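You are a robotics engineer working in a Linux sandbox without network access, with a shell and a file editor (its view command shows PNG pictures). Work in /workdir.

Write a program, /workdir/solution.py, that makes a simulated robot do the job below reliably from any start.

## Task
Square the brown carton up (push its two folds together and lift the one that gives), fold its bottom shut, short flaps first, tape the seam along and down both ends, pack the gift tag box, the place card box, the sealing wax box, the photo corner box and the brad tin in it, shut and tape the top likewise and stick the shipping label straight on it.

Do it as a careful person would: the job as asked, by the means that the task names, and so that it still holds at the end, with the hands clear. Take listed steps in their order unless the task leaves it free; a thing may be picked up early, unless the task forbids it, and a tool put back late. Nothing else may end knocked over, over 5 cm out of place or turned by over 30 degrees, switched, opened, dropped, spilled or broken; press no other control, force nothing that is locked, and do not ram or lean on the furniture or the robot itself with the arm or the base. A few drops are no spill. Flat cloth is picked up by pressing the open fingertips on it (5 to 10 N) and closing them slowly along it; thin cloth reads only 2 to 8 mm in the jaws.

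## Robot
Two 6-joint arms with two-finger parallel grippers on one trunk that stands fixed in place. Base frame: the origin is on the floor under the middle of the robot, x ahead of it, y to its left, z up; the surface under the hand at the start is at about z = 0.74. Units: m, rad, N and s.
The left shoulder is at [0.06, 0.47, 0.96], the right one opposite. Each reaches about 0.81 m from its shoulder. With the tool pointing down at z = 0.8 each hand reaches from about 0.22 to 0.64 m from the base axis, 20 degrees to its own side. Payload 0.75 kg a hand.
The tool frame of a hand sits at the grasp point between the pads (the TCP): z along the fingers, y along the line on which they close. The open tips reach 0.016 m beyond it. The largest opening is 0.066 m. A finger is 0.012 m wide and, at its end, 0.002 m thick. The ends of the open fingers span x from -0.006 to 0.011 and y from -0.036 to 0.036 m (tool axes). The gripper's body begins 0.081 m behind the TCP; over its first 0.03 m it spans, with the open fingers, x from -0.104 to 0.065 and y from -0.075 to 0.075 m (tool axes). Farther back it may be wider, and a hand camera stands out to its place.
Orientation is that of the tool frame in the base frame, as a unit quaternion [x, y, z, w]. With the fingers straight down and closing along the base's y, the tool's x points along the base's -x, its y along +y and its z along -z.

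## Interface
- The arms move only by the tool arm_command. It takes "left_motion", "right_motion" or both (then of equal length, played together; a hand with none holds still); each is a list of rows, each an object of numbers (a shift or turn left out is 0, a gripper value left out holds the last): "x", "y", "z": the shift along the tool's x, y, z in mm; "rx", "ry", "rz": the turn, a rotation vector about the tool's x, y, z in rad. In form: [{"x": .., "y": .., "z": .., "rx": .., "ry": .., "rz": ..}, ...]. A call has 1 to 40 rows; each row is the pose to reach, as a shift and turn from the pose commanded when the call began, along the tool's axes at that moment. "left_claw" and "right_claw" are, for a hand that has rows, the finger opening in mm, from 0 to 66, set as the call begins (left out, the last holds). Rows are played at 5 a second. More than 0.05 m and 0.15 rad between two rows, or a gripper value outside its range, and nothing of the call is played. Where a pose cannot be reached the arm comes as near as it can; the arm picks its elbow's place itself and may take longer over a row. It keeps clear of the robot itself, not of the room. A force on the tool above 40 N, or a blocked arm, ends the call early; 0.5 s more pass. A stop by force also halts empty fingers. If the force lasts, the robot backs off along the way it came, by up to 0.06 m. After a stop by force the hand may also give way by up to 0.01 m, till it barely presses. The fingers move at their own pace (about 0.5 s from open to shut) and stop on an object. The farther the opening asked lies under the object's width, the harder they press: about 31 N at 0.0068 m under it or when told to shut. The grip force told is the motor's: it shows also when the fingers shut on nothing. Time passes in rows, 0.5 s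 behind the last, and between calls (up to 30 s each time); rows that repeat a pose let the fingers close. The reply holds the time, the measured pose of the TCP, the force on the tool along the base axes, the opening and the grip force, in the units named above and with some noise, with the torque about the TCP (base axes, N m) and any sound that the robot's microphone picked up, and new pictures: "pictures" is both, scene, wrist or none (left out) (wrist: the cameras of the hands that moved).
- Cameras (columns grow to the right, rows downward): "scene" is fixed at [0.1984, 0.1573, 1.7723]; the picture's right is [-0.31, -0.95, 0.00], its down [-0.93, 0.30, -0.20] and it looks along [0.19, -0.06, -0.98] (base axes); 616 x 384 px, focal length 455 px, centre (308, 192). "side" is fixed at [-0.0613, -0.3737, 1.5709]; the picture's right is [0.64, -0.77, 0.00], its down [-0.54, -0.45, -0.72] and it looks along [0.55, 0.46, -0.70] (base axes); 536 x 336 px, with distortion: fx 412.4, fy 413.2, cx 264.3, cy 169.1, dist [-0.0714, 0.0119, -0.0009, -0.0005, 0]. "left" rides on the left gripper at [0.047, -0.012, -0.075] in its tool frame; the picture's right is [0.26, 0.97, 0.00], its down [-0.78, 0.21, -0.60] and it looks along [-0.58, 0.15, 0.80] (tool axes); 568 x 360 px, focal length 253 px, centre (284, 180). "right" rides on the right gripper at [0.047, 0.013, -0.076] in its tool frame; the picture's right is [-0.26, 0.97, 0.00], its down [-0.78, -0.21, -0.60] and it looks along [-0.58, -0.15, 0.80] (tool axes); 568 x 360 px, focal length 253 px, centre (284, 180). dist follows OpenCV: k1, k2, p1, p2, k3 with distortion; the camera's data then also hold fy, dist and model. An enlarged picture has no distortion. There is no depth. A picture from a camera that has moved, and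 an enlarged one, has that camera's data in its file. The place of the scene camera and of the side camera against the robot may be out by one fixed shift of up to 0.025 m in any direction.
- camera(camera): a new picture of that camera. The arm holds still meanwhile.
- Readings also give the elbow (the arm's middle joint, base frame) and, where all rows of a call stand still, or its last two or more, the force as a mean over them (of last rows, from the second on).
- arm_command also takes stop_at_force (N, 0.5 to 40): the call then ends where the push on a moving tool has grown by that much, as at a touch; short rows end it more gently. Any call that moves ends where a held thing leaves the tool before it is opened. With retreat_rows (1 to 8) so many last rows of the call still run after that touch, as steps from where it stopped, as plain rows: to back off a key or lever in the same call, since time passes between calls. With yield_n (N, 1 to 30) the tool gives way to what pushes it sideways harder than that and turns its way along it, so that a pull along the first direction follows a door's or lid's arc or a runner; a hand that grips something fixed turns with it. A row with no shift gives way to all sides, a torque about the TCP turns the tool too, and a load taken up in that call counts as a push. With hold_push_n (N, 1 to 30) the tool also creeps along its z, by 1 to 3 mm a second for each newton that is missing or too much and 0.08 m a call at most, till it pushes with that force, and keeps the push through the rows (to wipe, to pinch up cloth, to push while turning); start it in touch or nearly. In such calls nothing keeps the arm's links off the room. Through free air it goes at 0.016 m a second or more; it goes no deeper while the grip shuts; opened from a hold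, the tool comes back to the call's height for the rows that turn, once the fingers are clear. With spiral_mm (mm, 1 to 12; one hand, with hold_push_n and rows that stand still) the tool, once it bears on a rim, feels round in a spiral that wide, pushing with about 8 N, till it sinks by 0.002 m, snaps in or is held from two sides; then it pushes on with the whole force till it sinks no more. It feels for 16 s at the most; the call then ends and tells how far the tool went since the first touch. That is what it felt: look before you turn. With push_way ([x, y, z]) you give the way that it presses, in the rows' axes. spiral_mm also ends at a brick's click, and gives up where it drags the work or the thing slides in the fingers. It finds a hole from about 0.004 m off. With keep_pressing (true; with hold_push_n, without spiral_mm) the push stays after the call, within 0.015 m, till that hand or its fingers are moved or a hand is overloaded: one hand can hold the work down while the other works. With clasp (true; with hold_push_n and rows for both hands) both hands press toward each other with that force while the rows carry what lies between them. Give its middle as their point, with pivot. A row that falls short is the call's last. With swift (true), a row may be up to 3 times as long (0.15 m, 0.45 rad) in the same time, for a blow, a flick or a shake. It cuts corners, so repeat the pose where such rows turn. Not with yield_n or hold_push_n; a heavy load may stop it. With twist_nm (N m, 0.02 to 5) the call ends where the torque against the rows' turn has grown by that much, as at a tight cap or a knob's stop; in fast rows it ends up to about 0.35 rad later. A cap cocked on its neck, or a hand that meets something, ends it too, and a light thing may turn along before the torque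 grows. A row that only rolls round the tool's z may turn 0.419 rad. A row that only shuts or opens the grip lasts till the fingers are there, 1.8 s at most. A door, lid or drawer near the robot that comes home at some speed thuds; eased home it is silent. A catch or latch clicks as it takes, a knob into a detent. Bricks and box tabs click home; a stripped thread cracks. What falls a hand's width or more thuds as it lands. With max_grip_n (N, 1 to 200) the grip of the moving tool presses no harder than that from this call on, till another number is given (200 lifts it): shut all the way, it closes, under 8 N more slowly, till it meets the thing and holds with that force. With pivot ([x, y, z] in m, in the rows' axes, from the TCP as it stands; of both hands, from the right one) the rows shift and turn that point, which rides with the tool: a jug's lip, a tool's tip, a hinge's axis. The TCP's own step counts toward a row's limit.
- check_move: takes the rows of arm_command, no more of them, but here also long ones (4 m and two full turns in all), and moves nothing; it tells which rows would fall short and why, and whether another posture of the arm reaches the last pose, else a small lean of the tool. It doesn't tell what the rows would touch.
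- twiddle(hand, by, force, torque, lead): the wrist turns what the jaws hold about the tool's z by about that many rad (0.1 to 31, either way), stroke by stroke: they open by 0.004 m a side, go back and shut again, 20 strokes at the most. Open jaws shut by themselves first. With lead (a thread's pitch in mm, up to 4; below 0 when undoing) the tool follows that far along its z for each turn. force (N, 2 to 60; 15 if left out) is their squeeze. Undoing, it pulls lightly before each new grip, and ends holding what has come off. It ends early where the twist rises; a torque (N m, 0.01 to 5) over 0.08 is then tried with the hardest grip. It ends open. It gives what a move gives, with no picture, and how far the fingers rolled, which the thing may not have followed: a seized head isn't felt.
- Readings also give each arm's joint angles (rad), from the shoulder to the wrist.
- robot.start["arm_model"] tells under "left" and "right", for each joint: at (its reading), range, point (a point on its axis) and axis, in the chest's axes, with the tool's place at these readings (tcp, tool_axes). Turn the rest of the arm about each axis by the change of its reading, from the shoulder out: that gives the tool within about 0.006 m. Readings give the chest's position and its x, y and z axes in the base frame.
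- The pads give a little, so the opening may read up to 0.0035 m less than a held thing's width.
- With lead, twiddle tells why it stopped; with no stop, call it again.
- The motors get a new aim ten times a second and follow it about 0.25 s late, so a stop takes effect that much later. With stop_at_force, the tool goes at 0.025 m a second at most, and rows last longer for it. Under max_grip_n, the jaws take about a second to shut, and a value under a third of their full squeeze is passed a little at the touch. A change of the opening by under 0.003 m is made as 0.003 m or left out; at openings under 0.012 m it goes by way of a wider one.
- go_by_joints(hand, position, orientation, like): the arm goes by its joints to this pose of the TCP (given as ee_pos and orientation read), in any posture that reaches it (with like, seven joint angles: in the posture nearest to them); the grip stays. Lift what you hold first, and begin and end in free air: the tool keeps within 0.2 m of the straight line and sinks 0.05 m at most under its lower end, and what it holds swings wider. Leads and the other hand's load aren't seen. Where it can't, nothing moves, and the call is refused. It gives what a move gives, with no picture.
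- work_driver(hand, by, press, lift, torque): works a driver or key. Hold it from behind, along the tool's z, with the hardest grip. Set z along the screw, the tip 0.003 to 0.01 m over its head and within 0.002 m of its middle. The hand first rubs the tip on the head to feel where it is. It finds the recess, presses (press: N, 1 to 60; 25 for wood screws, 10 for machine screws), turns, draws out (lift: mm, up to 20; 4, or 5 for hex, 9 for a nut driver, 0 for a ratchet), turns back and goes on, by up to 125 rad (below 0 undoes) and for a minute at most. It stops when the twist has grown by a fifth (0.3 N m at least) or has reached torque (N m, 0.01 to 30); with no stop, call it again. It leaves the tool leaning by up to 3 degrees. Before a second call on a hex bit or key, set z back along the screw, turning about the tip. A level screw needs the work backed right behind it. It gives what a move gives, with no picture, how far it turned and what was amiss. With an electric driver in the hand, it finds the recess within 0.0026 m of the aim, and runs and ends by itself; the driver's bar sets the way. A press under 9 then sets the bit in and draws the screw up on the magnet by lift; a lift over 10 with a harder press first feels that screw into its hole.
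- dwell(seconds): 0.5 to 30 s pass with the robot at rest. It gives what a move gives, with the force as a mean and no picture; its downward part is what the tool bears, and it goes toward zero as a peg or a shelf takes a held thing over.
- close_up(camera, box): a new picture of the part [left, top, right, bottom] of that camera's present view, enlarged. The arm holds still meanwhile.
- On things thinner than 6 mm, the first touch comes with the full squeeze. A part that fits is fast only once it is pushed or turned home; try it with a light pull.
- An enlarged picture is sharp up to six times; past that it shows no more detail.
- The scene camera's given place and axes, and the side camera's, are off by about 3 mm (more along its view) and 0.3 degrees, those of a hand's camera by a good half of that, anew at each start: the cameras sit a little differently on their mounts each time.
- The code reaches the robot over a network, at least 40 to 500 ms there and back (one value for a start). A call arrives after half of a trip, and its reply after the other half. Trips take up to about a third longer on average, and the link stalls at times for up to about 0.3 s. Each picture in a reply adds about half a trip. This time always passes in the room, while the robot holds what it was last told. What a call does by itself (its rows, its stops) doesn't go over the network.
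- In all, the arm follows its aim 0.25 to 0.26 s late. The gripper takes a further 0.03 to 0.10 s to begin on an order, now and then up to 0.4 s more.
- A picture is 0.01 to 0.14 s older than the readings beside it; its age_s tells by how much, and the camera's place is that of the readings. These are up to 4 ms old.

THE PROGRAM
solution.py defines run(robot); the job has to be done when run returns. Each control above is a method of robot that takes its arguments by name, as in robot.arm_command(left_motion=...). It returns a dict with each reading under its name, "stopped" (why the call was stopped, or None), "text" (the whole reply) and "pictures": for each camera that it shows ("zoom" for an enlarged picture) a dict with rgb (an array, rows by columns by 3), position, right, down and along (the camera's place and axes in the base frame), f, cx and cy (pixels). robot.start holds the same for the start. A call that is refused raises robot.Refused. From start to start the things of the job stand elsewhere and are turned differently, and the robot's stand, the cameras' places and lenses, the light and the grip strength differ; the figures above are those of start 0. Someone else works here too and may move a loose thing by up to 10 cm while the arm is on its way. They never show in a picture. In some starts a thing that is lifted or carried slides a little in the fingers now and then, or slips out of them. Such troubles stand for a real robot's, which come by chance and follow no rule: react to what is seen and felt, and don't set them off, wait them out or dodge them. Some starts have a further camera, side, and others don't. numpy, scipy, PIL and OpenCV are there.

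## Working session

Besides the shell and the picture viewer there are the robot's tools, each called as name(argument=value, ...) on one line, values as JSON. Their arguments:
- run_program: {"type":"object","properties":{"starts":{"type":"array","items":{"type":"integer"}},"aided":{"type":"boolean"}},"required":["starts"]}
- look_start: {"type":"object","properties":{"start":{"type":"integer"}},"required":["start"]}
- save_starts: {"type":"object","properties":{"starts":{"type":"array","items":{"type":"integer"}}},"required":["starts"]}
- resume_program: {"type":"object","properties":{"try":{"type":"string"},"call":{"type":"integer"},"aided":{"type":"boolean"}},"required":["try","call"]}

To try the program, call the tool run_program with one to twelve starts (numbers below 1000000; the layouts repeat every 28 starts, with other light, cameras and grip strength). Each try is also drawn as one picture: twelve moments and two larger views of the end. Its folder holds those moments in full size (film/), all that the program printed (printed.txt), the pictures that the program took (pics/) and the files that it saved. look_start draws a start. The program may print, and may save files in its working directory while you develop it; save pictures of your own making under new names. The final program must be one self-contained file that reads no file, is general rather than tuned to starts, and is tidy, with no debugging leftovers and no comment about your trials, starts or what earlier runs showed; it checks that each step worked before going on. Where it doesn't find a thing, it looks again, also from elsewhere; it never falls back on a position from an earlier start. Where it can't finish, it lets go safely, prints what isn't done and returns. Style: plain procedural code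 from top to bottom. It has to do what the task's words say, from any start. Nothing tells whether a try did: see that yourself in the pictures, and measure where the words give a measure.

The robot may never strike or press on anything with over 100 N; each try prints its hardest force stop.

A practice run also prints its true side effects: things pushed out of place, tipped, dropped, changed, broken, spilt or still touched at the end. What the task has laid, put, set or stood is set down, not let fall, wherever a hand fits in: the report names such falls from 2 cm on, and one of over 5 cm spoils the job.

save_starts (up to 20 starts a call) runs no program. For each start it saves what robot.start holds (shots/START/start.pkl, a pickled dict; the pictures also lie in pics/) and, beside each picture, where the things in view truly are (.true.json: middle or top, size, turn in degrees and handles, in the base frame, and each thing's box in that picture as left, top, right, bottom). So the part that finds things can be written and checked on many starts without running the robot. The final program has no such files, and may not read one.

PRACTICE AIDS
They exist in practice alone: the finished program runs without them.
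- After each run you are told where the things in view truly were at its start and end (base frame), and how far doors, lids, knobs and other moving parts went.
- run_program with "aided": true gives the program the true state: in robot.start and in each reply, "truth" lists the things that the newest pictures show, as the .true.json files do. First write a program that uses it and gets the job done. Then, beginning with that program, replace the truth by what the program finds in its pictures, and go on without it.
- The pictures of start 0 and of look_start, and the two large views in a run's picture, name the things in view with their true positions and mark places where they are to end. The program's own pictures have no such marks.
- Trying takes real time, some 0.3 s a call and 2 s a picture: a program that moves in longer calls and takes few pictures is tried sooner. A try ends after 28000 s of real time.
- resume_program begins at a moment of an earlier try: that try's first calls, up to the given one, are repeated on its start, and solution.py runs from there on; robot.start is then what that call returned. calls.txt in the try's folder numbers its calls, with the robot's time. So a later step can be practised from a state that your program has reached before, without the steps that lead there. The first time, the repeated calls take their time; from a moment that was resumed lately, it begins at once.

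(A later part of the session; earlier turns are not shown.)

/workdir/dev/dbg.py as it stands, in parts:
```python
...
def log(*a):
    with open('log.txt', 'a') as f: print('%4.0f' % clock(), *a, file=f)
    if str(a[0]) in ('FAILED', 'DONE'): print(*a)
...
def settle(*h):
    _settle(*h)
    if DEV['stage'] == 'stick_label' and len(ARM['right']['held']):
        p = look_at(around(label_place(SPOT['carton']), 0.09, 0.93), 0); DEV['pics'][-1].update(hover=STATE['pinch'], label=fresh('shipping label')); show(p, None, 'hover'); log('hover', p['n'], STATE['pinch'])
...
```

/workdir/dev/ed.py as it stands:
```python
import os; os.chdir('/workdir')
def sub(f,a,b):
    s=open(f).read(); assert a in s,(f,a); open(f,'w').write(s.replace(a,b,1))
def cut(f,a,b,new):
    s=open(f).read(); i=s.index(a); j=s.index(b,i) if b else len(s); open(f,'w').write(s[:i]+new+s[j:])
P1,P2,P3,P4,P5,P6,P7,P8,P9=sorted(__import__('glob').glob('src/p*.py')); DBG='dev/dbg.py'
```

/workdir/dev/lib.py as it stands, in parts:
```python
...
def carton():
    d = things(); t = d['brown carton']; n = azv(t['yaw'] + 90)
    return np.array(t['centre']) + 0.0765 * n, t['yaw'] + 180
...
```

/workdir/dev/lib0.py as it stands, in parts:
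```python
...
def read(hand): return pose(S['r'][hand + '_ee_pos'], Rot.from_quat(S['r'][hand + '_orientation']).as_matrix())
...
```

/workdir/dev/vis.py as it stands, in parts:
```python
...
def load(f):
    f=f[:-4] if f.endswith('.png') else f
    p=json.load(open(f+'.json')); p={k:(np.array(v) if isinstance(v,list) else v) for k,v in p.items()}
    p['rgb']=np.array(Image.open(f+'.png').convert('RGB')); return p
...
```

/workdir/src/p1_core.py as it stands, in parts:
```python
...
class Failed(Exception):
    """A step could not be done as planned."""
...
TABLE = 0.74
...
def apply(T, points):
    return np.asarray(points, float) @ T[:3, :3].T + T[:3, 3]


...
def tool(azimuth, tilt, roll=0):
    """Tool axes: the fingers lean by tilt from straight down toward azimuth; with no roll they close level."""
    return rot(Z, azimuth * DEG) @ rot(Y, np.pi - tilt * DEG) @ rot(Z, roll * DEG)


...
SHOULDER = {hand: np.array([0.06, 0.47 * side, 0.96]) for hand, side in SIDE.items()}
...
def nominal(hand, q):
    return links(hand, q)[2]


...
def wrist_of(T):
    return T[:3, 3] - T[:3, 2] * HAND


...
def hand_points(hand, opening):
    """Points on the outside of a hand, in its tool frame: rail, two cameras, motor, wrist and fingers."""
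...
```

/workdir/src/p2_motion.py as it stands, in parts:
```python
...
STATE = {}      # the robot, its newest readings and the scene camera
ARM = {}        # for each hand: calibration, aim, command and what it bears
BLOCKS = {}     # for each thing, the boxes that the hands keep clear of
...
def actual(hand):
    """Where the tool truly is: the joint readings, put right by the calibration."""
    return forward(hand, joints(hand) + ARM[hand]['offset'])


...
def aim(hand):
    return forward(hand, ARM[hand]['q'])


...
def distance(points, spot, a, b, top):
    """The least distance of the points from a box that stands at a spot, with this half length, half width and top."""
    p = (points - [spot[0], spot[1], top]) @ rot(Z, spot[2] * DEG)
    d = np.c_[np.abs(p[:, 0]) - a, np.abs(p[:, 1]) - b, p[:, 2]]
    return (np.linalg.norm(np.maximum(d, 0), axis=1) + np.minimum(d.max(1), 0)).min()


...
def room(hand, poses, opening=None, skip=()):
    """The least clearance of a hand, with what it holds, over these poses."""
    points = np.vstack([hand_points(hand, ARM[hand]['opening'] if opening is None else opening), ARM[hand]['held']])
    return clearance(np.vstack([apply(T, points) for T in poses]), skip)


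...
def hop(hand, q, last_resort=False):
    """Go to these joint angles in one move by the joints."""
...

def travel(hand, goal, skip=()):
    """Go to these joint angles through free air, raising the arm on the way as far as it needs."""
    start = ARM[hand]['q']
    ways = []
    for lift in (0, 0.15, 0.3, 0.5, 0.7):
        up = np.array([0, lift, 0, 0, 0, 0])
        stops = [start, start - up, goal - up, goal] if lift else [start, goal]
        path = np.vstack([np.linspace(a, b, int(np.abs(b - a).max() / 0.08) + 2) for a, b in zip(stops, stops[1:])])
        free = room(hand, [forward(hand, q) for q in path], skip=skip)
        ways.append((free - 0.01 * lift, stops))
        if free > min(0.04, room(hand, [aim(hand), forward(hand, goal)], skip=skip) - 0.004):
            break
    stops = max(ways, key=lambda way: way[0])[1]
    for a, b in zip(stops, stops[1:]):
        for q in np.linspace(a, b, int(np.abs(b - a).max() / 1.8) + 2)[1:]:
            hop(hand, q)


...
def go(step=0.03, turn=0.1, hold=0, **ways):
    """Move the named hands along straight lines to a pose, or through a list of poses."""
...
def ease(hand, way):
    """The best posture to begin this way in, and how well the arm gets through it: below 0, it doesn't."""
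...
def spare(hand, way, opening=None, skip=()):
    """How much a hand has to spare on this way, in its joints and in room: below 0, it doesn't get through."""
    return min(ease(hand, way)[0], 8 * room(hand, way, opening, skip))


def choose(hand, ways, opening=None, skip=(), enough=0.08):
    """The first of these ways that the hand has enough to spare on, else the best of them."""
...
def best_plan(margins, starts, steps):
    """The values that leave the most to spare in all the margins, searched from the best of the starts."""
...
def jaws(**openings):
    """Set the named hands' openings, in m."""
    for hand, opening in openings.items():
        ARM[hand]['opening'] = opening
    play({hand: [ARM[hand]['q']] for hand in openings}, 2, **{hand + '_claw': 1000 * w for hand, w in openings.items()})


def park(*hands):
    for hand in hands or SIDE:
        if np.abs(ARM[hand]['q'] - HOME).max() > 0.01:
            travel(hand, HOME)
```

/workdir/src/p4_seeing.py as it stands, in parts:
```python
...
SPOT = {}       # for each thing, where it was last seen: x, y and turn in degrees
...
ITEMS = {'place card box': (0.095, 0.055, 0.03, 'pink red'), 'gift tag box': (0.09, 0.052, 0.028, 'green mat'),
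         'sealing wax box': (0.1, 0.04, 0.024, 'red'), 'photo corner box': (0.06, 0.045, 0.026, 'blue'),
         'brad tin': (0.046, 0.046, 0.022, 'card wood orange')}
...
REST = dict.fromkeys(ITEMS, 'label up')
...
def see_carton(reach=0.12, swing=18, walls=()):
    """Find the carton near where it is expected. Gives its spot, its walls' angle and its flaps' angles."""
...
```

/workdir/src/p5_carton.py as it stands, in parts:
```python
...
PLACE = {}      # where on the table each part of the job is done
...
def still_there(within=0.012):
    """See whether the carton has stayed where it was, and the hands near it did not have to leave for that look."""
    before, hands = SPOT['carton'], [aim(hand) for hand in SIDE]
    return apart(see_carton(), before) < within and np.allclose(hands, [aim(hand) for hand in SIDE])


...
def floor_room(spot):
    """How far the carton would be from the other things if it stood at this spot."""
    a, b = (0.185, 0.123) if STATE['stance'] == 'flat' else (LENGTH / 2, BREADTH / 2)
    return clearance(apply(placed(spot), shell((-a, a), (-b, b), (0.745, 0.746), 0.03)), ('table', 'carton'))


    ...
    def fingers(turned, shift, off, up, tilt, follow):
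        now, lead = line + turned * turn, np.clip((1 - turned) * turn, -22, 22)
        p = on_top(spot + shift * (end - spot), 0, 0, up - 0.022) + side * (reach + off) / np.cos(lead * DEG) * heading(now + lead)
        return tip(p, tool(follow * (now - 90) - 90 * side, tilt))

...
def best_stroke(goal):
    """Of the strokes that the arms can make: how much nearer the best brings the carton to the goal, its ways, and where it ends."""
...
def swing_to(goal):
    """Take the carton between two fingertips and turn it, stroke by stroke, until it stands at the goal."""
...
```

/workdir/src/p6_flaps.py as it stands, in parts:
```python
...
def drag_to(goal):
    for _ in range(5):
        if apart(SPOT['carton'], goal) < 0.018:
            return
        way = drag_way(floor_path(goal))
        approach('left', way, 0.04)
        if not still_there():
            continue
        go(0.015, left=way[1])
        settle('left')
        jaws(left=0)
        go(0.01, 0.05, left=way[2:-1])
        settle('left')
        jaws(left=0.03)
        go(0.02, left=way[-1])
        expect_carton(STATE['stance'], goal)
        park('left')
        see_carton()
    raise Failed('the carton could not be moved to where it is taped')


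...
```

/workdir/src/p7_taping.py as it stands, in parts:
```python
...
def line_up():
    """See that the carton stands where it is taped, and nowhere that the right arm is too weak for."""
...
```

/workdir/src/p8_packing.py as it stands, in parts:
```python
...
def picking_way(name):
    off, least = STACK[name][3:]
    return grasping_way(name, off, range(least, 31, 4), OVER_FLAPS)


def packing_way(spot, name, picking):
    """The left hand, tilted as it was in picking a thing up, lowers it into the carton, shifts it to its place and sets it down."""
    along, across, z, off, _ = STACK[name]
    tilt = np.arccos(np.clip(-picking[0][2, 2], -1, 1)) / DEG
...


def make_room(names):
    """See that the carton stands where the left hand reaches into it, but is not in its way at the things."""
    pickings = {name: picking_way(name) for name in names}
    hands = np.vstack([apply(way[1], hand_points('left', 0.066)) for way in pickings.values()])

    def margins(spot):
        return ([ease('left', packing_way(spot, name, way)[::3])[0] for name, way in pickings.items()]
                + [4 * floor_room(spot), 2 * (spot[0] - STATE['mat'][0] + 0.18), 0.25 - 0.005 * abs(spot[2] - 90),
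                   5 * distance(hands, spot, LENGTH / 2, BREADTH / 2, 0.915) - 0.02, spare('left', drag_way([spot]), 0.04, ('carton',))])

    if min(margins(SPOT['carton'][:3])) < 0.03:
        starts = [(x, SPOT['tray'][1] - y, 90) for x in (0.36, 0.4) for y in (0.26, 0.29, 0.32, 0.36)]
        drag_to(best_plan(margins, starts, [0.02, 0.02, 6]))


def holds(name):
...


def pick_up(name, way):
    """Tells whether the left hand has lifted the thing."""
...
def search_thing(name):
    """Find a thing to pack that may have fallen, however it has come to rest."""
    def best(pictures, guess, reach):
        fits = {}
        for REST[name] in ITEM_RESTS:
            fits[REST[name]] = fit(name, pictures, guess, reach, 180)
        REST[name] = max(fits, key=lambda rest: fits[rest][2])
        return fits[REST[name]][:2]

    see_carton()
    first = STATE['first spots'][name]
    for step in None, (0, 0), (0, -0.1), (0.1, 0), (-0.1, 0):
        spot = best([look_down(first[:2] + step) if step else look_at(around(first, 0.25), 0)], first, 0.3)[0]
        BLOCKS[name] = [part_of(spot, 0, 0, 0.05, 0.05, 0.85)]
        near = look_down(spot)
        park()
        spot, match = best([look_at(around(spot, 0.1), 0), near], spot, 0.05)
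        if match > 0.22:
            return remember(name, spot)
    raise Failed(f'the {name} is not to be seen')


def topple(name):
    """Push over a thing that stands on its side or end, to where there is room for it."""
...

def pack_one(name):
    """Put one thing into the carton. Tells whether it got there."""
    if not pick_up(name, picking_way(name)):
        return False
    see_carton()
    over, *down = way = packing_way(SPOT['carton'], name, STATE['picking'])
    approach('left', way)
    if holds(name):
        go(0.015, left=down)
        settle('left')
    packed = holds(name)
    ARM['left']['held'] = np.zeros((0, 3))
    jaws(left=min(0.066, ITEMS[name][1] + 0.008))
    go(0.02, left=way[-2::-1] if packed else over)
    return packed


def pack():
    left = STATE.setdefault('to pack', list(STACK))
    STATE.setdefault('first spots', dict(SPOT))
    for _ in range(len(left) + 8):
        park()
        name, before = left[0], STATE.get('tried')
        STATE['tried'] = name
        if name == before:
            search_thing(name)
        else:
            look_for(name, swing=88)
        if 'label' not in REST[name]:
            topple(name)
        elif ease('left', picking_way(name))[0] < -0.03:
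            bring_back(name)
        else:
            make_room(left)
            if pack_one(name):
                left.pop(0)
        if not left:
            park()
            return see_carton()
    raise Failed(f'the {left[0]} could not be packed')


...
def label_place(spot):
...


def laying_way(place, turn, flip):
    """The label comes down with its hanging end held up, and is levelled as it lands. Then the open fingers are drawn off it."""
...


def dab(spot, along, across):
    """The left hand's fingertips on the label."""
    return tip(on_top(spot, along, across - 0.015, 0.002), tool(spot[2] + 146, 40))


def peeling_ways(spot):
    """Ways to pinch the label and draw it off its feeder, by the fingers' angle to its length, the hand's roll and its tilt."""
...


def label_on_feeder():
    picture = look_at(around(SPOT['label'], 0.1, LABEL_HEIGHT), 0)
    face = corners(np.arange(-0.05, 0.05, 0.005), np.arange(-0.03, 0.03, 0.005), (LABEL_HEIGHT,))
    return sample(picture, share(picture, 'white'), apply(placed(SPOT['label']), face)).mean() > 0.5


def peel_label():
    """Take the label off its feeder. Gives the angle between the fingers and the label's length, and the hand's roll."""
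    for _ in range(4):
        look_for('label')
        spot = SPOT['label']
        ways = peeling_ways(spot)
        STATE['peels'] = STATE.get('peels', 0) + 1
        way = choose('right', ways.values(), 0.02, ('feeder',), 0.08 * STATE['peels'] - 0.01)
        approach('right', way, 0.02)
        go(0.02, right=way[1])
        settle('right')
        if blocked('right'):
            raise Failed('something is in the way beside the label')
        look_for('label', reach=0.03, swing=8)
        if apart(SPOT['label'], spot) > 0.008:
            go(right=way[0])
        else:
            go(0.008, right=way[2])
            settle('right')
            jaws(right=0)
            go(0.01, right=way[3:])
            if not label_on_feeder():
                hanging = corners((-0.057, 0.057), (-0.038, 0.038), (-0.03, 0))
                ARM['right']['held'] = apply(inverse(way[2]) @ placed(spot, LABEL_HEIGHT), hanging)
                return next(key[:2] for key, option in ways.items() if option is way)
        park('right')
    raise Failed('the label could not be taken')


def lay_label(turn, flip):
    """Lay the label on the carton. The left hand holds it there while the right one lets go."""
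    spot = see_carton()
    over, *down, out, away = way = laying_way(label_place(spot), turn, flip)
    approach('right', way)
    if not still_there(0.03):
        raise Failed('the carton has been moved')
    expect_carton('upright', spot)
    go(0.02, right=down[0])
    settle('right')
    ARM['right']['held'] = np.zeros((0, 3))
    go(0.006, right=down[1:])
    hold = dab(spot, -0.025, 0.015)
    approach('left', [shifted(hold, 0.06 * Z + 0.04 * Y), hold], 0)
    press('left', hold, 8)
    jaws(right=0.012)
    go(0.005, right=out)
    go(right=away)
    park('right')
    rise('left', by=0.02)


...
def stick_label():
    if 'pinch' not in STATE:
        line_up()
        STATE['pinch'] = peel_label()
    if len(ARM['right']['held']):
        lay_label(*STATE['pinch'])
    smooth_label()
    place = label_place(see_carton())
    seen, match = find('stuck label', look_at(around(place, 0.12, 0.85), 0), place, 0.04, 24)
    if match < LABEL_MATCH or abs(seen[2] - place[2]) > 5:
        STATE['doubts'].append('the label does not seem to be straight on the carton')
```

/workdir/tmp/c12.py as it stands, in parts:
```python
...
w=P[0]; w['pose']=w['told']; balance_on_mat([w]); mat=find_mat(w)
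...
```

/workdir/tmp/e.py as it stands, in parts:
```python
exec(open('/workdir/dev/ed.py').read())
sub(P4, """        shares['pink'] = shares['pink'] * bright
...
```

```bash
cd /workdir && sed -n '/^def hand_points/,$p' src/p1_core.py; grep -h -A1 "SHORT" runs/*/log.txt | grep REFUSED | cut -c1-200 | awk '!s[$0]++' | wc -l; python3 - <<'E'
exec(open('dev/off.py').read())
import re
BLOCKS['trunk'] = [((-0.2, 0, 0), 0.37, 0.62, 0.833)] + [((*s[:2], 0), 0.075, 0.075, 1.0) for s in SHOULDER.values()]
seen=set()
for f in sorted(glob.glob('runs/*/log.txt')):
    L=open(f).read().split('\n')
    for i,l in enumerate(L):
        if 'REFUSED go_by_joints' in l and '[' in l:
            try: like=np.array(re.findall(r'\[([^\]]*)\]',l)[1].split(),float)
            except: continue
            hand=l.split()[3]; q=np.delete(like,2); key=tuple(q.round(1))
            if key in seen: continue
            seen.add(key); T=nominal(hand,q); w=wrist_of(T)
            print(f[5:17],hand,'SHORT' in L[i-1],q,'wrist',w.round(3),'d',[round(distance(w[None],*b),3) for b in BLOCKS['trunk']],'hand',round(room(hand,[T],0.02),3))
E
```

```text
def hand_points(hand, opening):
    """Points on the outside of a hand, in its tool frame: rail, two cameras, motor, wrist and fingers."""
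    y = -0.012 * SIDE[hand]
    parts = [shell((-0.022, 0.022), (-0.075, 0.075), (-0.1, -0.072), 0.03),
             shell((0.036, 0.062), (y - 0.018, y + 0.018), (-0.09, -0.066), 0.04),
             shell((-0.098, -0.065), (-0.022, 0.022), (-0.135, -0.098), 0.04),
             shell((-0.122, -0.098), (-0.022, 0.022), (-0.135, -0.115), 0.05),
             shell((-0.07, 0.036), (-0.03, 0.03), (-0.15, -0.113), 0.04),
             shell((-0.035, 0.035), (-0.035, 0.035), (-0.235, -0.15), 0.04)]
    for z in (0.016, 0.004, -0.012, -0.03, -0.046, -0.06):
        t = min(1, (0.016 - z) / 0.062)
        outer = opening / 2 + 0.002 + 0.023 * t
        parts.append(corners((-0.004 - 0.023 * t, 0.008 + 0.019 * t), (-outer, outer), (z,)))
    return np.vstack(parts)
27
107_start17/ right False [ 0.38  0.2   1.41  1.56 -0.45 -1.54] wrist [ 0.448 -0.315  1.23 ] d [np.float64(0.485), np.float64(0.809), np.float64(0.397)] hand 0.341
109_start17/ right False [ 0.37  0.34  1.46  0.26 -0.56 -0.17] wrist [ 0.478 -0.308  1.155] d [np.float64(0.445), np.float64(0.797), np.float64(0.386)] hand 0.349
110_start1/l right False [ 0.38  0.16  1.44  1.56 -0.47 -1.51] wrist [ 0.437 -0.319  1.238] d [np.float64(0.485), np.float64(0.811), np.float64(0.392)] hand 0.335
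110_start2/l right False [ 0.35  0.21  1.53  0.35 -0.55 -0.09] wrist [ 0.451 -0.327  1.19 ] d [np.float64(0.455), np.float64(0.811), np.float64(0.375)] hand 0.334
110_start2/l right False [ 0.35  0.25  1.48  0.29 -0.58 -0.03] wrist [ 0.462 -0.323  1.188] d [np.float64(0.46), np.float64(0.811), np.float64(0.384)] hand 0.346
110_start2/l right False [ 0.37  0.3   1.53  0.46 -0.59 -0.23] wrist [ 0.466 -0.313  1.152] d [np.float64(0.435), np.float64(0.796), np.float64(0.374)] hand 0.332
113_start11/ right False [ 0.35  0.14  1.56  0.27 -0.6  -0.27] wrist [ 0.434 -0.333  1.21 ] d [np.float64(0.46), np.float64(0.815), np.float64(0.371)] hand 0.332
113_start12/ right False [ 0.32  0.22  1.54  0.17 -0.57 -0.06] wrist [ 0.457 -0.338  1.183] d [np.float64(0.453), np.float64(0.822), np.float64(0.375)] hand 0.336
113_start12/ right False [ 0.33  0.15  1.53  0.25 -0.63 -0.16] wrist [ 0.44  -0.34   1.215] d [np.float64(0.468), np.float64(0.824), np.float64(0.377)] hand 0.34
113_start12/ right True [-0.82  0.36  2.51  0.95  1.17  1.84] wrist [ 0.225 -0.647  0.931] d [np.float64(0.115), np.float64(1.046), np.float64(0.136)] hand -0.0
113_start4/l right False [ 0.33  0.24  1.51  0.14 -0.54 -0.09] wrist [ 0.461 -0.332  1.184] d [np.float64(0.456), np.float64(0.818), np.float64(0.38)] hand 0.341
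113_start7/l right False [ 0.32  0.25  1.49  0.15 -0.58 -0.05] wrist [ 0.466 -0.335  1.185] d [np.float64(0.46), np.float64(0.823), np.float64(0.384)] hand 0.347
113_start7/l right True [-1.07  0.1   2.69  1.1   1.28  1.94] wrist [ 0.152 -0.639  0.971] d [np.float64(0.139), np.float64(1.034), np.float64(0.095)] hand -0.029
115_start7/l right False [ 1.2   0.22  2.07  1.13 -0.51  0.76] wrist [ 0.187 -0.144  1.042] d [np.float64(0.21), np.float64(0.544), np.float64(0.259)] hand 0.11
116_start12/ left False [ 0.8   0.15  2.27 -1.42 -0.26  1.14] wrist [0.27  0.253 1.022] d [np.float64(0.214), np.float64(0.197), np.float64(0.663)] hand 0.104
116_start12/ right False [ 1.24  0.22  2.06  1.24 -0.59  0.72] wrist [ 0.174 -0.138  1.044] d [np.float64(0.211), np.float64(0.536), np.float64(0.264)] hand 0.11
116_start18/ right True [-0.72  0.47  2.49  1.19  1.17  1.84] wrist [ 0.243 -0.63   0.905] d [np.float64(0.103), np.float64(1.031), np.float64(0.137)] hand 0.016
116_start9/l right False [ 0.37  0.17  1.49  0.28 -0.57 -0.24] wrist [ 0.441 -0.322  1.219] d [np.float64(0.471), np.float64(0.81), np.float64(0.383)] hand 0.344
119_start17/ right False [ 0.32  0.26  1.48  0.14 -0.56 -0.03] wrist [ 0.469 -0.335  1.184] d [np.float64(0.461), np.float64(0.823), np.float64(0.386)] hand 0.348
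119_start17/ left False [ 0.6   0.14  2.29 -1.67 -0.43  1.21] wrist [0.305 0.302 1.022] d [np.float64(0.232), np.float64(0.195), np.float64(0.718)] hand 0.121
119_start21/ right False [ 0.37  0.21  1.53  0.32 -0.52 -0.14] wrist [ 0.448 -0.319  1.19 ] d [np.float64(0.453), np.float64(0.803), np.float64(0.374)] hand 0.333
119_start22/ right False [ 0.35  0.25  1.47  0.13 -0.56 -0.04] wrist [ 0.463 -0.323  1.191] d [np.float64(0.463), np.float64(0.812), np.float64(0.386)] hand 0.348
119_start22/ right False [ 0.35  0.26  1.48  0.13 -0.56 -0.04] wrist [ 0.464 -0.322  1.184] d [np.float64(0.458), np.float64(0.811), np.float64(0.384)] hand 0.346
119_start23/ right False [ 0.32  0.24  1.5   0.17 -0.53 -0.11] wrist [ 0.463 -0.336  1.187] d [np.float64(0.459), np.float64(0.823), np.float64(0.382)] hand 0.343
119_start24/ right False [-0.86 -0.32  1.98  0.01  1.28  0.05] wrist [ 0.23  -0.668  1.237] d [np.float64(0.411), np.float64(1.093), np.float64(0.283)] hand 0.153
119_start26/ right False [-0.83 -0.33  2.01 -0.06  1.24  0.01] wrist [ 0.234 -0.66   1.23 ] d [np.float64(0.404), np.float64(1.084), np.float64(0.276)] hand 0.148
119_start26/ left False [ 0.59  0.03  2.45 -1.56 -0.44  1.09] wrist [0.27  0.329 1.021] d [np.float64(0.213), np.float64(0.152), np.float64(0.737)] hand 0.093
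119_start27/ right False [ 0.38  0.2   1.42  1.55 -0.45 -1.58] wrist [ 0.448 -0.315  1.227] d [np.float64(0.482), np.float64(0.809), np.float64(0.395)] hand 0.34
119_start27/ right False [ 0.3   0.12  1.58  0.25 -0.62 -0.24] wrist [ 0.435 -0.354  1.212] d [np.float64(0.462), np.float64(0.834), np.float64(0.37)] hand 0.331
128_start56/ right True [ 0.67 -0.06  2.61 -0.73 -0.67 -0.05] wrist [ 0.224 -0.34   1.014] d [np.float64(0.189), np.float64(0.741), np.float64(0.105)] hand 0.055
128_start56/ right False [ 0.68 -0.05  2.58  0.75 -0.05 -1.55] wrist [ 0.229 -0.334  1.017] d [np.float64(0.193), np.float64(0.735), np.float64(0.113)] hand 0.054
128_start56/ right False [ 0.67 -0.06  2.6   0.01 -0.36 -0.8 ] wrist [ 0.226 -0.339  1.016] d [np.float64(0.191), np.float64(0.74), np.float64(0.108)] hand 0.05
128_start56/ right False [ 0.37  0.22  1.41  1.63  1.48 -1.54] wrist [ 0.454 -0.317  1.222] d [np.float64(0.482), np.float64(0.811), np.float64(0.397)] hand 0.341
128_start56/ right False [ 0.59 -0.07  2.08  0.76  0.41 -0.96] wrist [ 0.318 -0.298  1.136] d [np.float64(0.337), np.float64(0.729), np.float64(0.248)] hand 0.198
128_start56/ right False [ 1.03 -0.46  2.7   1.11 -0.68 -1.29] wrist [ 0.14  -0.337  1.069] d [np.float64(0.236), np.float64(0.735), np.float64(0.091)] hand 0.055
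128_start56/ right True [ 1.02  0.32  2.09  0.01  0.59 -1.08] wrist [ 0.244 -0.171  1.003] d [np.float64(0.185), np.float64(0.576), np.float64(0.249)] hand 0.036
128_start56/ right False [ 1.01  0.31  2.09 -1.52  0.01  0.43] wrist [ 0.247 -0.173  1.006] d [np.float64(0.189), np.float64(0.579), np.float64(0.249)] hand 0.069
128_start56/ right False [ 1.02  0.31  2.09 -0.76  0.3  -0.32] wrist [ 0.244 -0.171  1.006] d [np.float64(0.188), np.float64(0.576), np.float64(0.249)] hand 0.066
128_start56/ right True [ 1.09  0.49  1.97 -0.16  0.71 -0.91] wrist [ 0.237 -0.131  0.964] d [np.float64(0.147), np.float64(0.535), np.float64(0.283)] hand 0.002
128_start56/ right True [ 1.12  0.65  1.72 -0.17  1.09 -0.33] wrist [ 0.251 -0.076  0.948] d [np.float64(0.14), np.float64(0.485), np.float64(0.34)] hand 0.006
128_start56/ right True [ 1.2   0.82  1.41 -0.28  1.46 -0.29] wrist [ 0.24  -0.007  0.937] d [np.float64(0.126), np.float64(0.415), np.float64(0.402)] hand 0.005
128_start56/ right True [ 1.17  0.89  1.38 -0.24  1.55 -0.29] wrist [ 0.255 -0.009  0.909] d [np.float64(0.114), np.float64(0.422), np.float64(0.404)] hand 0.007
128_start56/ right True [ 1.19  0.93  1.35 -0.26  1.57 -0.26] wrist [ 0.247 -0.002  0.896] d [np.float64(0.1), np.float64(0.413), np.float64(0.408)] hand 0.002
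128_start56/ right True [ 1.28  0.71  1.54 -0.38  1.34 -0.42] wrist [ 0.196 -0.016  0.96 ] d [np.float64(0.13), np.float64(0.415), np.float64(0.384)] hand -0.003
128_start56/ right True [ 1.21  0.86  1.3  -0.24  1.6  -0.31] wrist [0.242 0.012 0.944] d [np.float64(0.132), np.float64(0.397), np.float64(0.421)] hand -0.0
128_start56/ right True [ 1.21  0.85  1.33 -0.25  1.56 -0.3 ] wrist [0.24  0.008 0.942] d [np.float64(0.129), np.float64(0.401), np.float64(0.416)] hand 0.0
128_start63/ right False [ 0.31  0.12  1.6   0.29 -0.62 -0.22] wrist [ 0.433 -0.351  1.206] d [np.float64(0.456), np.float64(0.829), np.float64(0.365)] hand 0.326
128_start63/ right False [ 1.13 -0.04  2.18  0.8  -0.39  0.98] wrist [ 0.188 -0.198  1.1  ] d [np.float64(0.268), np.float64(0.604), np.float64(0.227)] hand 0.167
128_start66/ right False [ 0.34  0.36  1.42  0.24 -0.58 -0.19] wrist [ 0.489 -0.318  1.157] d [np.float64(0.455), np.float64(0.812), np.float64(0.395)] hand 0.359
128_start67/ left False [ 0.87  0.53  1.64 -0.02  0.54  0.01] wrist [0.351 0.125 1.019] d [np.float64(0.26), np.float64(0.346), np.float64(0.564)] hand 0.158
128_start81/ right False [-0.31  0.53  1.73  1.62  1.81 -2.39] wrist [ 0.474 -0.603  0.998] d [np.float64(0.346), np.float64(1.054), np.float64(0.344)] hand 0.278
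132_start56/ right False [ 0.76 -0.57  2.83  0.02  0.84 -0.48] wrist [ 0.147 -0.387  1.054] d [np.float64(0.221), np.float64(0.784), np.float64(0.056)] hand -0.035
132_start56/ right False [ 0.79 -0.58  2.83  0.03  0.85 -0.44] wrist [ 0.144 -0.386  1.055] d [np.float64(0.222), np.float64(0.783), np.float64(0.057)] hand -0.033
149_start90/ right False [ 0.51  0.16  1.7   0.23 -0.55 -0.22] wrist [ 0.404 -0.278  1.161] d [np.float64(0.403), np.float64(0.742), np.float64(0.335)] hand 0.293
151_start101 right False [ 0.52  0.1   1.77  0.35 -0.58 -0.26] wrist [ 0.386 -0.283  1.164] d [np.float64(0.395), np.float64(0.742), np.float64(0.32)] hand 0.276
151_start101 right False [ 0.51  0.13  1.73  0.3  -0.59 -0.22] wrist [ 0.396 -0.282  1.164] d [np.float64(0.401), np.float64(0.744), np.float64(0.329)] hand 0.286
151_start103 left False [ 0.75  0.36  1.42  1.63 -0.22 -1.49] wrist [0.393 0.16  1.157] d [np.float64(0.394), np.float64(0.383), np.float64(0.632)] hand 0.327
151_start103 left False [ 1.04  0.59  1.06  2.73 -1.33 -1.89] wrist [0.321 0.025 1.152] d [np.float64(0.353), np.float64(0.441), np.float64(0.484)] hand 0.229
151_start113 right False [ 0.54  0.12  1.76  0.32 -0.61 -0.22] wrist [ 0.387 -0.274  1.159] d [np.float64(0.392), np.float64(0.733), np.float64(0.321)] hand 0.278
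151_start113 right True [ 1.39  0.55  1.94 -1.79  0.85  0.86] wrist [ 0.13  -0.087  0.946] d [np.float64(0.113), np.float64(0.482), np.float64(0.308)] hand 0.004
151_start93/ right False [ 0.52  0.12  1.75  0.32 -0.59 -0.3 ] wrist [ 0.391 -0.28   1.162] d [np.float64(0.397), np.float64(0.74), np.float64(0.324)] hand 0.282
151_start96/ right False [ 0.57  0.14  1.72  0.34 -0.58 -0.24] wrist [ 0.387 -0.26   1.163] d [np.float64(0.395), np.float64(0.721), np.float64(0.329)] hand 0.285
151_start96/ right False [ 1.34  0.32  1.86  1.5  -0.67  0.52] wrist [ 0.151 -0.084  1.054] d [np.float64(0.221), np.float64(0.482), np.float64(0.316)] hand 0.108
151_start97/ right False [ 0.5   0.11  1.76  0.35 -0.59 -0.24] wrist [ 0.392 -0.288  1.163] d [np.float64(0.398), np.float64(0.748), np.float64(0.323)] hand 0.279
```

```bash
cd /workdir && cat > tmp/t1.py <<'E'
exec(open('dev/off.py').read())
for run in sorted(glob.glob('runs/151*')+glob.glob('runs/149_start90')):
    fs=glob.glob(run+'/marks/*stick_label.pkl')
    if not fs: continue
    for k,v in pickle.load(open(fs[0],'rb'))[0].items(): globals()[k].update(v)
    ways=peeling_ways(SPOT['label']); c=SPOT['carton']; out=[]
    for flip in (0,180):
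        for turn in (65,75,85):
            peel=max(spare('right',ways[turn,flip,t],0.02,('feeder',)) for t in (70,65,60))
            lay=laying_way(label_place(c),turn,flip)
            out.append('%5.2f/%5.2f/%5.2f'%(peel,ease('right',lay)[0],8*room('right',lay,0.012,('carton',))))
    print(run[14:].ljust(3),np.round(c[:3]*[1000,1000,1]).astype(int),np.round(SPOT['label']*[1000,1000,1]).astype(int),' '.join(out))
E
python3 tmp/t1.py; grep -h "hover" runs/151*/log.txt | awk '{print $4,$5}' | tr '\n' ' '
```

```text
90  [400 -24 140] [ 441 -500   -4]  0.24/ 0.24/ 0.00  0.24/ 0.24/ 0.03  0.24/ 0.23/ 0.16  0.25/ 0.24/ 0.00  0.25/ 0.24/ 0.03  0.25/ 0.23/ 0.16
100 [376  56 133] [ 399 -367    3]  0.24/ 0.24/-0.09  0.24/ 0.24/-0.06  0.24/ 0.24/ 0.00  0.25/ 0.24/-0.09  0.25/ 0.24/-0.06  0.25/ 0.24/ 0.00
101 [392 -20 139] [ 473 -438    0]  0.24/ 0.24/ 0.00  0.24/ 0.24/ 0.00  0.24/ 0.24/ 0.09  0.25/ 0.24/ 0.00  0.25/ 0.24/ 0.00  0.25/ 0.24/ 0.09
102 [375  46 134] [ 390 -417  -19] -0.06/ 0.24/-0.09  0.03/ 0.24/-0.05  0.15/ 0.24/ 0.00  0.21/ 0.24/-0.09  0.25/ 0.24/-0.05  0.25/ 0.24/ 0.00
103 [409 -28 132] [ 485 -548   -7]  0.24/ 0.24/ 0.00  0.24/ 0.24/ 0.03  0.24/ 0.24/ 0.13  0.25/ 0.24/ 0.00  0.25/ 0.24/ 0.03  0.25/ 0.24/ 0.13
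104 [393  12 138] [ 509 -456   -1]  0.24/ 0.24/ 0.00  0.24/ 0.24/ 0.00  0.24/ 0.24/ 0.08  0.25/ 0.24/ 0.00  0.25/ 0.24/ 0.00  0.25/ 0.24/ 0.08
105 [383  64 137] [ 511 -353   17]  0.24/ 0.24/-0.04  0.24/ 0.24/ 0.00  0.24/ 0.24/ 0.00  0.25/ 0.24/-0.04  0.25/ 0.24/ 0.00  0.25/ 0.24/ 0.00
113 [367  -7 140] [ 352 -471   12]  0.18/ 0.24/-0.09  0.24/ 0.24/-0.07  0.24/ 0.24/ 0.00  0.25/ 0.24/-0.09  0.25/ 0.24/-0.07  0.25/ 0.24/ 0.00
114 [381  58 134] [ 408 -379  -16]  0.11/ 0.24/-0.07  0.21/ 0.24/-0.01  0.24/ 0.24/ 0.00  0.24/ 0.24/-0.07  0.25/ 0.24/-0.01  0.25/ 0.24/ 0.00
93  [395 -15 137] [ 459 -489  -20]  0.24/ 0.24/ 0.00  0.24/ 0.24/ 0.00  0.24/ 0.24/ 0.08  0.25/ 0.24/ 0.00  0.25/ 0.24/ 0.00  0.25/ 0.24/ 0.08
96  [372  24 140] [ 339 -436  -12] -0.31/ 0.24/-0.09 -0.16/ 0.24/-0.03 -0.03/ 0.24/ 0.00 -0.01/ 0.24/-0.09  0.17/ 0.24/-0.03  0.25/ 0.24/ 0.00
97  [397 -20 133] [ 467 -427    0]  0.24/ 0.24/ 0.00  0.24/ 0.24/ 0.00  0.24/ 0.24/ 0.05  0.25/ 0.24/ 0.00  0.25/ 0.24/ 0.00  0.25/ 0.24/ 0.05
(65, 0) (65, 0) (65, 180) (65, 0) (65, 0) (65, 0) (65, 0) (65, 0) (65, 0) (75, 180) (65, 0) 
```

```bash
cd /workdir && python3 - <<'E'
exec(open('/workdir/dev/ed.py').read())
sub(P8,"""        STATE['peels'] = STATE.get('peels', 0) + 1
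        way = choose('right', ways.values(), 0.02, ('feeder',), 0.08 * STATE['peels'] - 0.01)
""","""        tried = STATE.setdefault('pinches tried', [])
        way = choose('right', [way for key, way in ways.items() if key[:2] not in tried[-2:]], 0.02, ('feeder',), 0.22)
        tried.append(next(key[:2] for key, option in ways.items() if option is way))
""")
sub(P8,"return next(key[:2] for key, option in ways.items() if option is way)","return tried[-1]")
sub(P8,"""        line_up()
        STATE['pinch']""","""        see_carton()
        swing_to(PLACE['taping'] + [0, 0, 25])
        STATE['pinch']""")
sub(P8,"""    settle('right')
    ARM['right']['held'] = np.zeros((0, 3))
    go(0.006, right=down[1:])
""","""    settle('right')
    go(0.006, right=down[1:3])
    ARM['right']['held'] = np.zeros((0, 3))
    go(0.006, right=down[3:])
""")
sub(P8,"""    go(right=away)
    park('right')
""","""    go(right=away)
    hop('right', ARM['right']['q'] - [0.6, 0.1, 0, 0, 0, 0])
    park('right')
""")
# packing
sub(P2,'''def travel(hand, goal, skip=()):
    """Go to these joint angles through free air, raising the arm on the way as far as it needs."""
    start = ARM[hand]['q']
    ways = []
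    for lift in (0, 0.15, 0.3, 0.5, 0.7):
''','''def travel(hand, goal, skip=()):
    """Go to these joint angles through free air, raising the arm on the way as far as it needs."""
    start = ARM[hand]['q']
    ways = []
    for lift in (0, 0.15, 0.3, 0.5, 0.7):
''')
cut(P8,"def pack_one(name):","def pack():",'''def carry_over(way):
    """Bring a thing over the carton, so high that it clears the flaps even if it hangs from the fingers."""
    start = ease('left', way)[1]
    if start is None:
        raise Failed('the left hand cannot reach into the carton')
    for q in ARM['left']['q'], start:
        hop('left', q - [0, 0.16, 0, 0, 0, 0])
    return start


def pack_one(name):
    """Put one thing into the carton. Tells whether it got there."""
    if not pick_up(name, picking_way(name)):
        return False
    over, *down = way = packing_way(see_carton(), name, STATE['picking'])
    start = carry_over(way)
    if not holds(name):
        ARM['left']['held'] = np.zeros((0, 3))
        return False
    if not still_there(0.016):
        raise Failed('the carton has been moved')
    hop('left', start)
    go(0.015, left=down)
    settle('left')
    if holds(name) and actual('left')[2, 3] - aim('left')[2, 3] > 0.018:
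        go(0.02, left=way[-2::-1])
        raise Failed(f'the {name} does not go down into the carton')
    ARM['left']['held'] = np.zeros((0, 3))
    jaws(left=min(0.066, ITEMS[name][1] + 0.008))
    go(0.02, left=way[-2::-1])
    return True


''')
sub(P8,"""    if min(margins(SPOT['carton'][:3])) < 0.03:
        starts = [(x, SPOT['tray'][1] - y, 90) for x in (0.36, 0.4) for y in (0.26, 0.29, 0.32, 0.36)]
        drag_to(best_plan(margins, starts, [0.02, 0.02, 6]))
""","""    now = min(margins(SPOT['carton'][:3]))
    if now < 0.03:
        starts = [(x, SPOT['tray'][1] - y, turn) for x in (0.36, 0.4) for y in (0.23, 0.26, 0.29, 0.32, 0.36) for turn in (75, 90, 105)]
        goal = best_plan(margins, starts, [0.02, 0.02, 6])
        if min(margins(goal)) < 0.035 and len(names) > 1:
            make_room(names[:-1])
        elif min(margins(goal)) > now + 0.015:
            drag_to(goal)
""")
sub(P8,"for step in None, (0, 0), (0, -0.1), (0.1, 0), (-0.1, 0):","for step in None, (0, 0), (0, -0.1), (0.1, 0), (-0.1, 0), tuple(see_carton()[:2] - first[:2]):")
sub(P8,"""    see_carton()
    first = STATE['first spots'][name]
""","""    first = STATE['first spots'][name]
""")
sub(P8,"""        if 'label' not in REST[name]:
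            topple(name)
""","""        if distance(np.r_[SPOT[name][:2], TABLE][None], *BLOCKS['carton'][0]) < -0.015:
            del BLOCKS[left.pop(0)]
        elif 'label' not in REST[name]:
            topple(name)
""")
E
cat > tmp/t1.py <<'E'
exec(open('dev/off.py').read())
for run in sorted(glob.glob('runs/151*')+glob.glob('runs/149_start90')):
    fs=glob.glob(run+'/marks/*stick_label.pkl')
    if not fs: continue
    for k,v in pickle.load(open(fs[0],'rb'))[0].items(): globals()[k].update(v)
    out=[]
    for d in (18,25,32):
        c=PLACE['taping']+[0,0,d]
        for turn,flip in ((65,0),(65,180),(85,180)):
            lay=laying_way(label_place(c),turn,flip)
            out.append('%5.2f/%5.2f'%(ease('right',lay)[0],8*room('right',lay,0.012,('carton',))))
        out.append('dab %.2f |'%spare('left',[dab(c,a,b) for a in (-.046,.046) for b in (-.026,.026)],0,('carton',)))
    print(run[14:].ljust(3),np.round(PLACE['taping']*[1000,1000,1]).astype(int),' '.join(out))
E
python3 tmp/t1.py; sed -n '/^def drag_way/,/^def fold_shut/p' src/p6_flaps.py | head -60
```

```text
90  [394 -25 135]  0.24/ 0.03  0.24/ 0.03  0.13/ 0.36 dab 0.01 |  0.23/ 0.15  0.23/ 0.15  0.19/ 0.52 dab 0.03 |  0.15/ 0.29  0.15/ 0.29  0.24/ 0.62 dab 0.11 |
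100 [368  54 134]  0.24/-0.03  0.24/-0.03  0.11/ 0.13 dab -0.10 |  0.24/ 0.00  0.24/ 0.00  0.07/ 0.29 dab -0.14 |  0.20/ 0.06  0.20/ 0.06  0.13/ 0.47 dab -0.02 |
101 [391 -23 136]  0.24/ 0.01  0.24/ 0.01  0.13/ 0.34 dab 0.01 |  0.23/ 0.13  0.23/ 0.13  0.19/ 0.51 dab 0.03 |  0.15/ 0.28  0.15/ 0.28  0.24/ 0.62 dab 0.11 |
102 [371  44 134]  0.24/-0.01  0.24/-0.01  0.12/ 0.16 dab -0.07 |  0.24/ 0.00  0.24/ 0.00  0.08/ 0.32 dab -0.11 |  0.20/ 0.09  0.20/ 0.09  0.15/ 0.50 dab -0.01 |
103 [404 -27 133]  0.24/ 0.08  0.24/ 0.08  0.14/ 0.40 dab 0.04 |  0.24/ 0.20  0.24/ 0.20  0.19/ 0.56 dab 0.02 |  0.16/ 0.33  0.16/ 0.33  0.24/ 0.62 dab 0.07 |
104 [389  11 134]  0.24/ 0.00  0.24/ 0.00  0.11/ 0.30 dab -0.01 |  0.24/ 0.09  0.24/ 0.09  0.12/ 0.46 dab -0.05 |  0.16/ 0.23  0.16/ 0.23  0.22/ 0.62 dab 0.03 |
105 [377  65 132]  0.24/ 0.00  0.24/ 0.00  0.14/ 0.15 dab -0.03 |  0.24/ 0.00  0.24/ 0.00  0.06/ 0.31 dab -0.08 |  0.24/ 0.09  0.24/ 0.09  0.09/ 0.48 dab -0.10 |
113 [362  -7 138]  0.24/-0.02  0.24/-0.02  0.13/ 0.18 dab -0.05 |  0.24/ 0.00  0.24/ 0.00  0.17/ 0.35 dab 0.03 |  0.17/ 0.11  0.17/ 0.11  0.24/ 0.53 dab 0.14 |
114 [368  50 134]  0.24/-0.03  0.24/-0.03  0.12/ 0.14 dab -0.08 |  0.24/ 0.00  0.24/ 0.00  0.08/ 0.30 dab -0.12 |  0.20/ 0.07  0.20/ 0.07  0.15/ 0.48 dab -0.01 |
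93  [393 -17 136]  0.24/ 0.04  0.24/ 0.04  0.13/ 0.38 dab 0.01 |  0.24/ 0.16  0.24/ 0.16  0.19/ 0.54 dab 0.02 |  0.15/ 0.31  0.15/ 0.31  0.24/ 0.62 dab 0.10 |
96  [370  21 135]  0.24/-0.01  0.24/-0.01  0.12/ 0.16 dab -0.05 |  0.24/ 0.00  0.24/ 0.00  0.11/ 0.32 dab -0.07 |  0.19/ 0.09  0.19/ 0.09  0.20/ 0.50 dab 0.03 |
97  [394 -27 136]  0.24/ 0.04  0.24/ 0.04  0.13/ 0.38 dab 0.02 |  0.23/ 0.16  0.23/ 0.16  0.20/ 0.54 dab 0.04 |  0.15/ 0.31  0.15/ 0.31  0.24/ 0.60 dab 0.12 |
def drag_way(path):
    """The left hand pinches the near long flap, takes the carton along the path and leaves it."""
    way = [tip(on_top(spot, 0.02, -0.075, 0.045), tool(spot[2] + 180, 45)) for spot in path]
    return [shifted(way[0], 0.07 * Z)] + way + [shifted(way[-1], 0.07 * Z)]


def drag_to(goal):
    for _ in range(5):
        if apart(SPOT['carton'], goal) < 0.018:
            return
        way = drag_way(floor_path(goal))
        approach('left', way, 0.04)
        if not still_there():
            continue
        go(0.015, left=way[1])
        settle('left')
        jaws(left=0)
        go(0.01, 0.05, left=way[2:-1])
        settle('left')
        jaws(left=0.03)
        go(0.02, left=way[-1])
        expect_carton(STATE['stance'], goal)
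        park('left')
        see_carton()
    raise Failed('the carton could not be moved to where it is taped')


def crease_ways(spot, hand):
    """Ways for a hand to fold its short flap in with one finger, until both fingers stand astride the end wall."""
    arc = np.arange(0, 131, 10) * DEG
    inner = [(0.16, 0.11), (0.135, 0.04), *zip(0.11 - 0.042 * np.sin(arc) + 0.008 * np.cos(arc), 0.042 * np.cos(arc)),
             (0.075, -0.029), (0.075, 0.11)]
    return [[tip(on_top(spot, SIDE[hand] * (along + 0.033), 0.01 + 0.001 * tilt, up), tool(spot[2] - 90, tilt))
             for along, up in inner] for tilt in (10, 18, 25)]


def fold_short_flaps():
    """Fold both short flaps in and crease them against the end walls, so that they stay down."""
    ways = come_to_carton(lambda spot: {hand: choose(hand, crease_ways(spot, hand), 0.066, ('carton',)) for hand in SIDE}, 0.066)
    go(0.02, **{hand: way[1] for hand, way in ways.items()})
    go(0.009, **{hand: way[2:-1] for hand, way in ways.items()})
    settle(*SIDE)
    jaws(left=0.016, right=0.016)
    jaws(left=0.011, right=0.011)
    jaws(left=0.066, right=0.066)
    go(0.02, **{hand: way[-1] for hand, way in ways.items()})
    expect_carton(STATE['stance'], SPOT['carton'], SPOT['carton'][4:] * [1, 0, 1, 0] + [0, 90, 0, 90])


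def long_flap_ways(spot, hand, angles):
    """Ways for a fingertip to take a long flap, the left hand's the far one, through these angles."""
    side, arc = SIDE[hand], np.array(angles) * DEG
    outer = [(0.12, 0.1), (0.1, 0.058), *zip(0.075 - 0.058 * np.sin(arc) + 0.004 * np.cos(arc), 0.058 * np.cos(arc) + 0.004 * np.sin(arc))]
    return [[tip(on_top(spot, 0, side * across, up), tool(spot[2] + turn + 90 * side, 48)) for across, up in outer] for turn in (25, 35, 45)]


def fold_long_flaps():
    """Fold both long flaps down together. Tells whether they went all the way."""
    ways = come_to_carton(lambda spot: {hand: choose(hand, long_flap_ways(spot, hand, range(0, 96, 5)), 0, ('carton',), 0.05)
                                        for hand in SIDE}, 0)
```

```bash
cd /workdir && grep -n "PLACE" src/*.py | cut -c1-170; sed -n '/^def floor_room/,/^$/p' src/p5_carton.py src/p6_flaps.py; sed -n '/^def plan_places/,/^def /p' src/p*.py | head -40
```

```text
src/p5_carton.py:5:PLACE = {}      # where on the table each part of the job is done
src/p5_carton.py:74:    PLACE['middle'] = max(spots, key=lambda spot: clasp_spare(spot, 0, 0.853) - 0.5 * spot[0])
src/p5_carton.py:143:    return np.clip(PLACE['middle'][1] - spot[1] - 0.07, -0.06, 0)
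src/p5_carton.py:216:    x = PLACE['middle'][0]
src/p5_carton.py:256:            expect_carton(stance, PLACE['middle'], np.zeros(4))
src/p5_carton.py:283:    goal = PLACE['middle']
src/p5_carton.py:348:    goal = PLACE['middle']
src/p6_flaps.py:81:    drag_to(PLACE['taping'])
src/p7_taping.py:85:    PLACE['taping'] = best_plan(taping_spare, starts, [0.02, 0.02, 6])
src/p7_taping.py:403:        elif stuck and SPOT['tape gun'][1] < SPOT['carton'][1] and apart(SPOT['carton'], PLACE['middle']) > 0.07:
src/p7_taping.py:404:            swing_to(PLACE['middle'])
src/p7_taping.py:501:        if apart(see_carton(), PLACE['taping']) > 0.03:
src/p7_taping.py:502:            swing_to(PLACE['taping'])
src/p7_taping.py:505:        PLACE['taping'] = PLACE['taping'] - [0.003, 0, 4]
src/p7_taping.py:506:        swing_to(PLACE['taping'])
src/p7_taping.py:527:    swing_to(PLACE['taping'] - [0, 0, 180])
src/p8_packing.py:306:        swing_to(PLACE['taping'] + [0, 0, 25])
def floor_room(spot):
    """How far the carton would be from the other things if it stood at this spot."""
    a, b = (0.185, 0.123) if STATE['stance'] == 'flat' else (LENGTH / 2, BREADTH / 2)
    return clearance(apply(placed(spot), shell((-a, a), (-b, b), (0.745, 0.746), 0.03)), ('table', 'carton'))
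```

```bash
cd /workdir && python3 - <<'E'
exec(open('/workdir/dev/ed.py').read())
sub(P8,"tool(spot[2] + 146, 40))","tool(-80, 40))")
sub(P8,"""def label_on_feeder():""","""def labelling_place():
    \"\"\"Where the carton stands clear of the other things, and the hand that lays the label keeps clear of the trunk.\"\"\"
    def worth(spot):
        return min(room('right', laying_way(label_place(spot), 65, 0), 0.012, ('carton',)), floor_room(spot), 0.02)

    return max((PLACE['taping'] + [out, 0, turn] for out in (0, 0.015, 0.03) for turn in (20, 26, 32)), key=worth)


def label_on_feeder():""")
sub(P8,"swing_to(PLACE['taping'] + [0, 0, 25])","swing_to(labelling_place())")
E
cat > tmp/t1.py <<'E'
exec(open('dev/off.py').read())
for run in sorted(glob.glob('runs/151*')+glob.glob('runs/149_start90')):
    fs=glob.glob(run+'/marks/*stick_label.pkl')
    if not fs: continue
    for k,v in pickle.load(open(fs[0],'rb'))[0].items(): globals()[k].update(v)
    out=[]; c=labelling_place()
    for turn,flip in ((65,0),(75,180),(85,180)):
        lay=laying_way(label_place(c),turn,flip)
        out.append('%5.2f/%5.2f'%(ease('right',lay)[0],8*room('right',lay,0.012,('carton',))))
    out.append('dab %.2f |'%spare('left',[dab(c,a,b) for a in (-.046,.046) for b in (-.026,.026)],0,('carton',)))
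    lay=laying_way(label_place(c),65,0); L=apply(dab(c,-0.025,0.015),hand_points('left',0))
    d=min(np.linalg.norm(apply(T,hand_points('right',0.012))[:,None]-L,axis=2).min() for T in lay[4:])
    g,_,e=best_stroke(c)
    print(run[14:].ljust(3),np.round(PLACE['taping']*[1000,1000,1]).astype(int),np.round(c*[1000,1000,1]).astype(int),'floor %.3f'%floor_room(c),' '.join(out),'hands %.3f'%d,'stroke %.3f'%g,np.round(e*[1000,1000,1]).astype(int))
E
python3 tmp/t1.py
```

```text
90  [394 -25 135] [394 -25 161] floor 0.092  0.22/ 0.16  0.13/ 0.35  0.20/ 0.54 dab 0.23 | hands 0.065 stroke 0.041 [399 -26 161]
100 [368  54 134] [383  54 166] floor 0.084  0.17/ 0.18  0.07/ 0.38  0.14/ 0.59 dab 0.20 | hands 0.066 stroke 0.067 [376  56 166]
101 [391 -23 136] [391 -23 168] floor 0.084  0.15/ 0.28  0.17/ 0.48  0.24/ 0.62 dab 0.24 | hands 0.066 stroke 0.058 [392 -23 168]
102 [371  44 134] [386  44 166] floor 0.087  0.17/ 0.21  0.08/ 0.41  0.16/ 0.61 dab 0.21 | hands 0.066 stroke 0.065 [376  47 166]
103 [404 -27 133] [404 -27 159] floor 0.071  0.23/ 0.21  0.15/ 0.39  0.20/ 0.59 dab 0.24 | hands 0.064 stroke 0.055 [409 -29 159]
104 [389  11 134] [389  11 166] floor 0.089  0.16/ 0.23  0.12/ 0.43  0.22/ 0.62 dab 0.22 | hands 0.066 stroke 0.056 [392  10 166]
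105 [377  65 132] [392  65 164] floor 0.082  0.21/ 0.21  0.07/ 0.40  0.10/ 0.60 dab 0.24 | hands 0.065 stroke 0.054 [384  68 164]
113 [362  -7 138] [377  -7 170] floor 0.082  0.15/ 0.23  0.16/ 0.44  0.24/ 0.61 dab 0.22 | hands 0.066 stroke 0.060 [367  -5 170]
114 [368  50 134] [383  50 166] floor 0.084  0.17/ 0.19  0.08/ 0.39  0.16/ 0.54 dab 0.21 | hands 0.066 stroke 0.070 [379  51 166]
93  [393 -17 136] [393 -17 162] floor 0.092  0.22/ 0.18  0.14/ 0.37  0.20/ 0.57 dab 0.24 | hands 0.065 stroke 0.051 [395 -17 162]
96  [370  21 135] [385  21 167] floor 0.087  0.16/ 0.21  0.11/ 0.41  0.21/ 0.61 dab 0.22 | hands 0.066 stroke 0.054 [372  24 167]
97  [394 -27 136] [394 -27 162] floor 0.073  0.21/ 0.18  0.14/ 0.37  0.22/ 0.57 dab 0.24 | hands 0.065 stroke 0.064 [395 -27 162]
```

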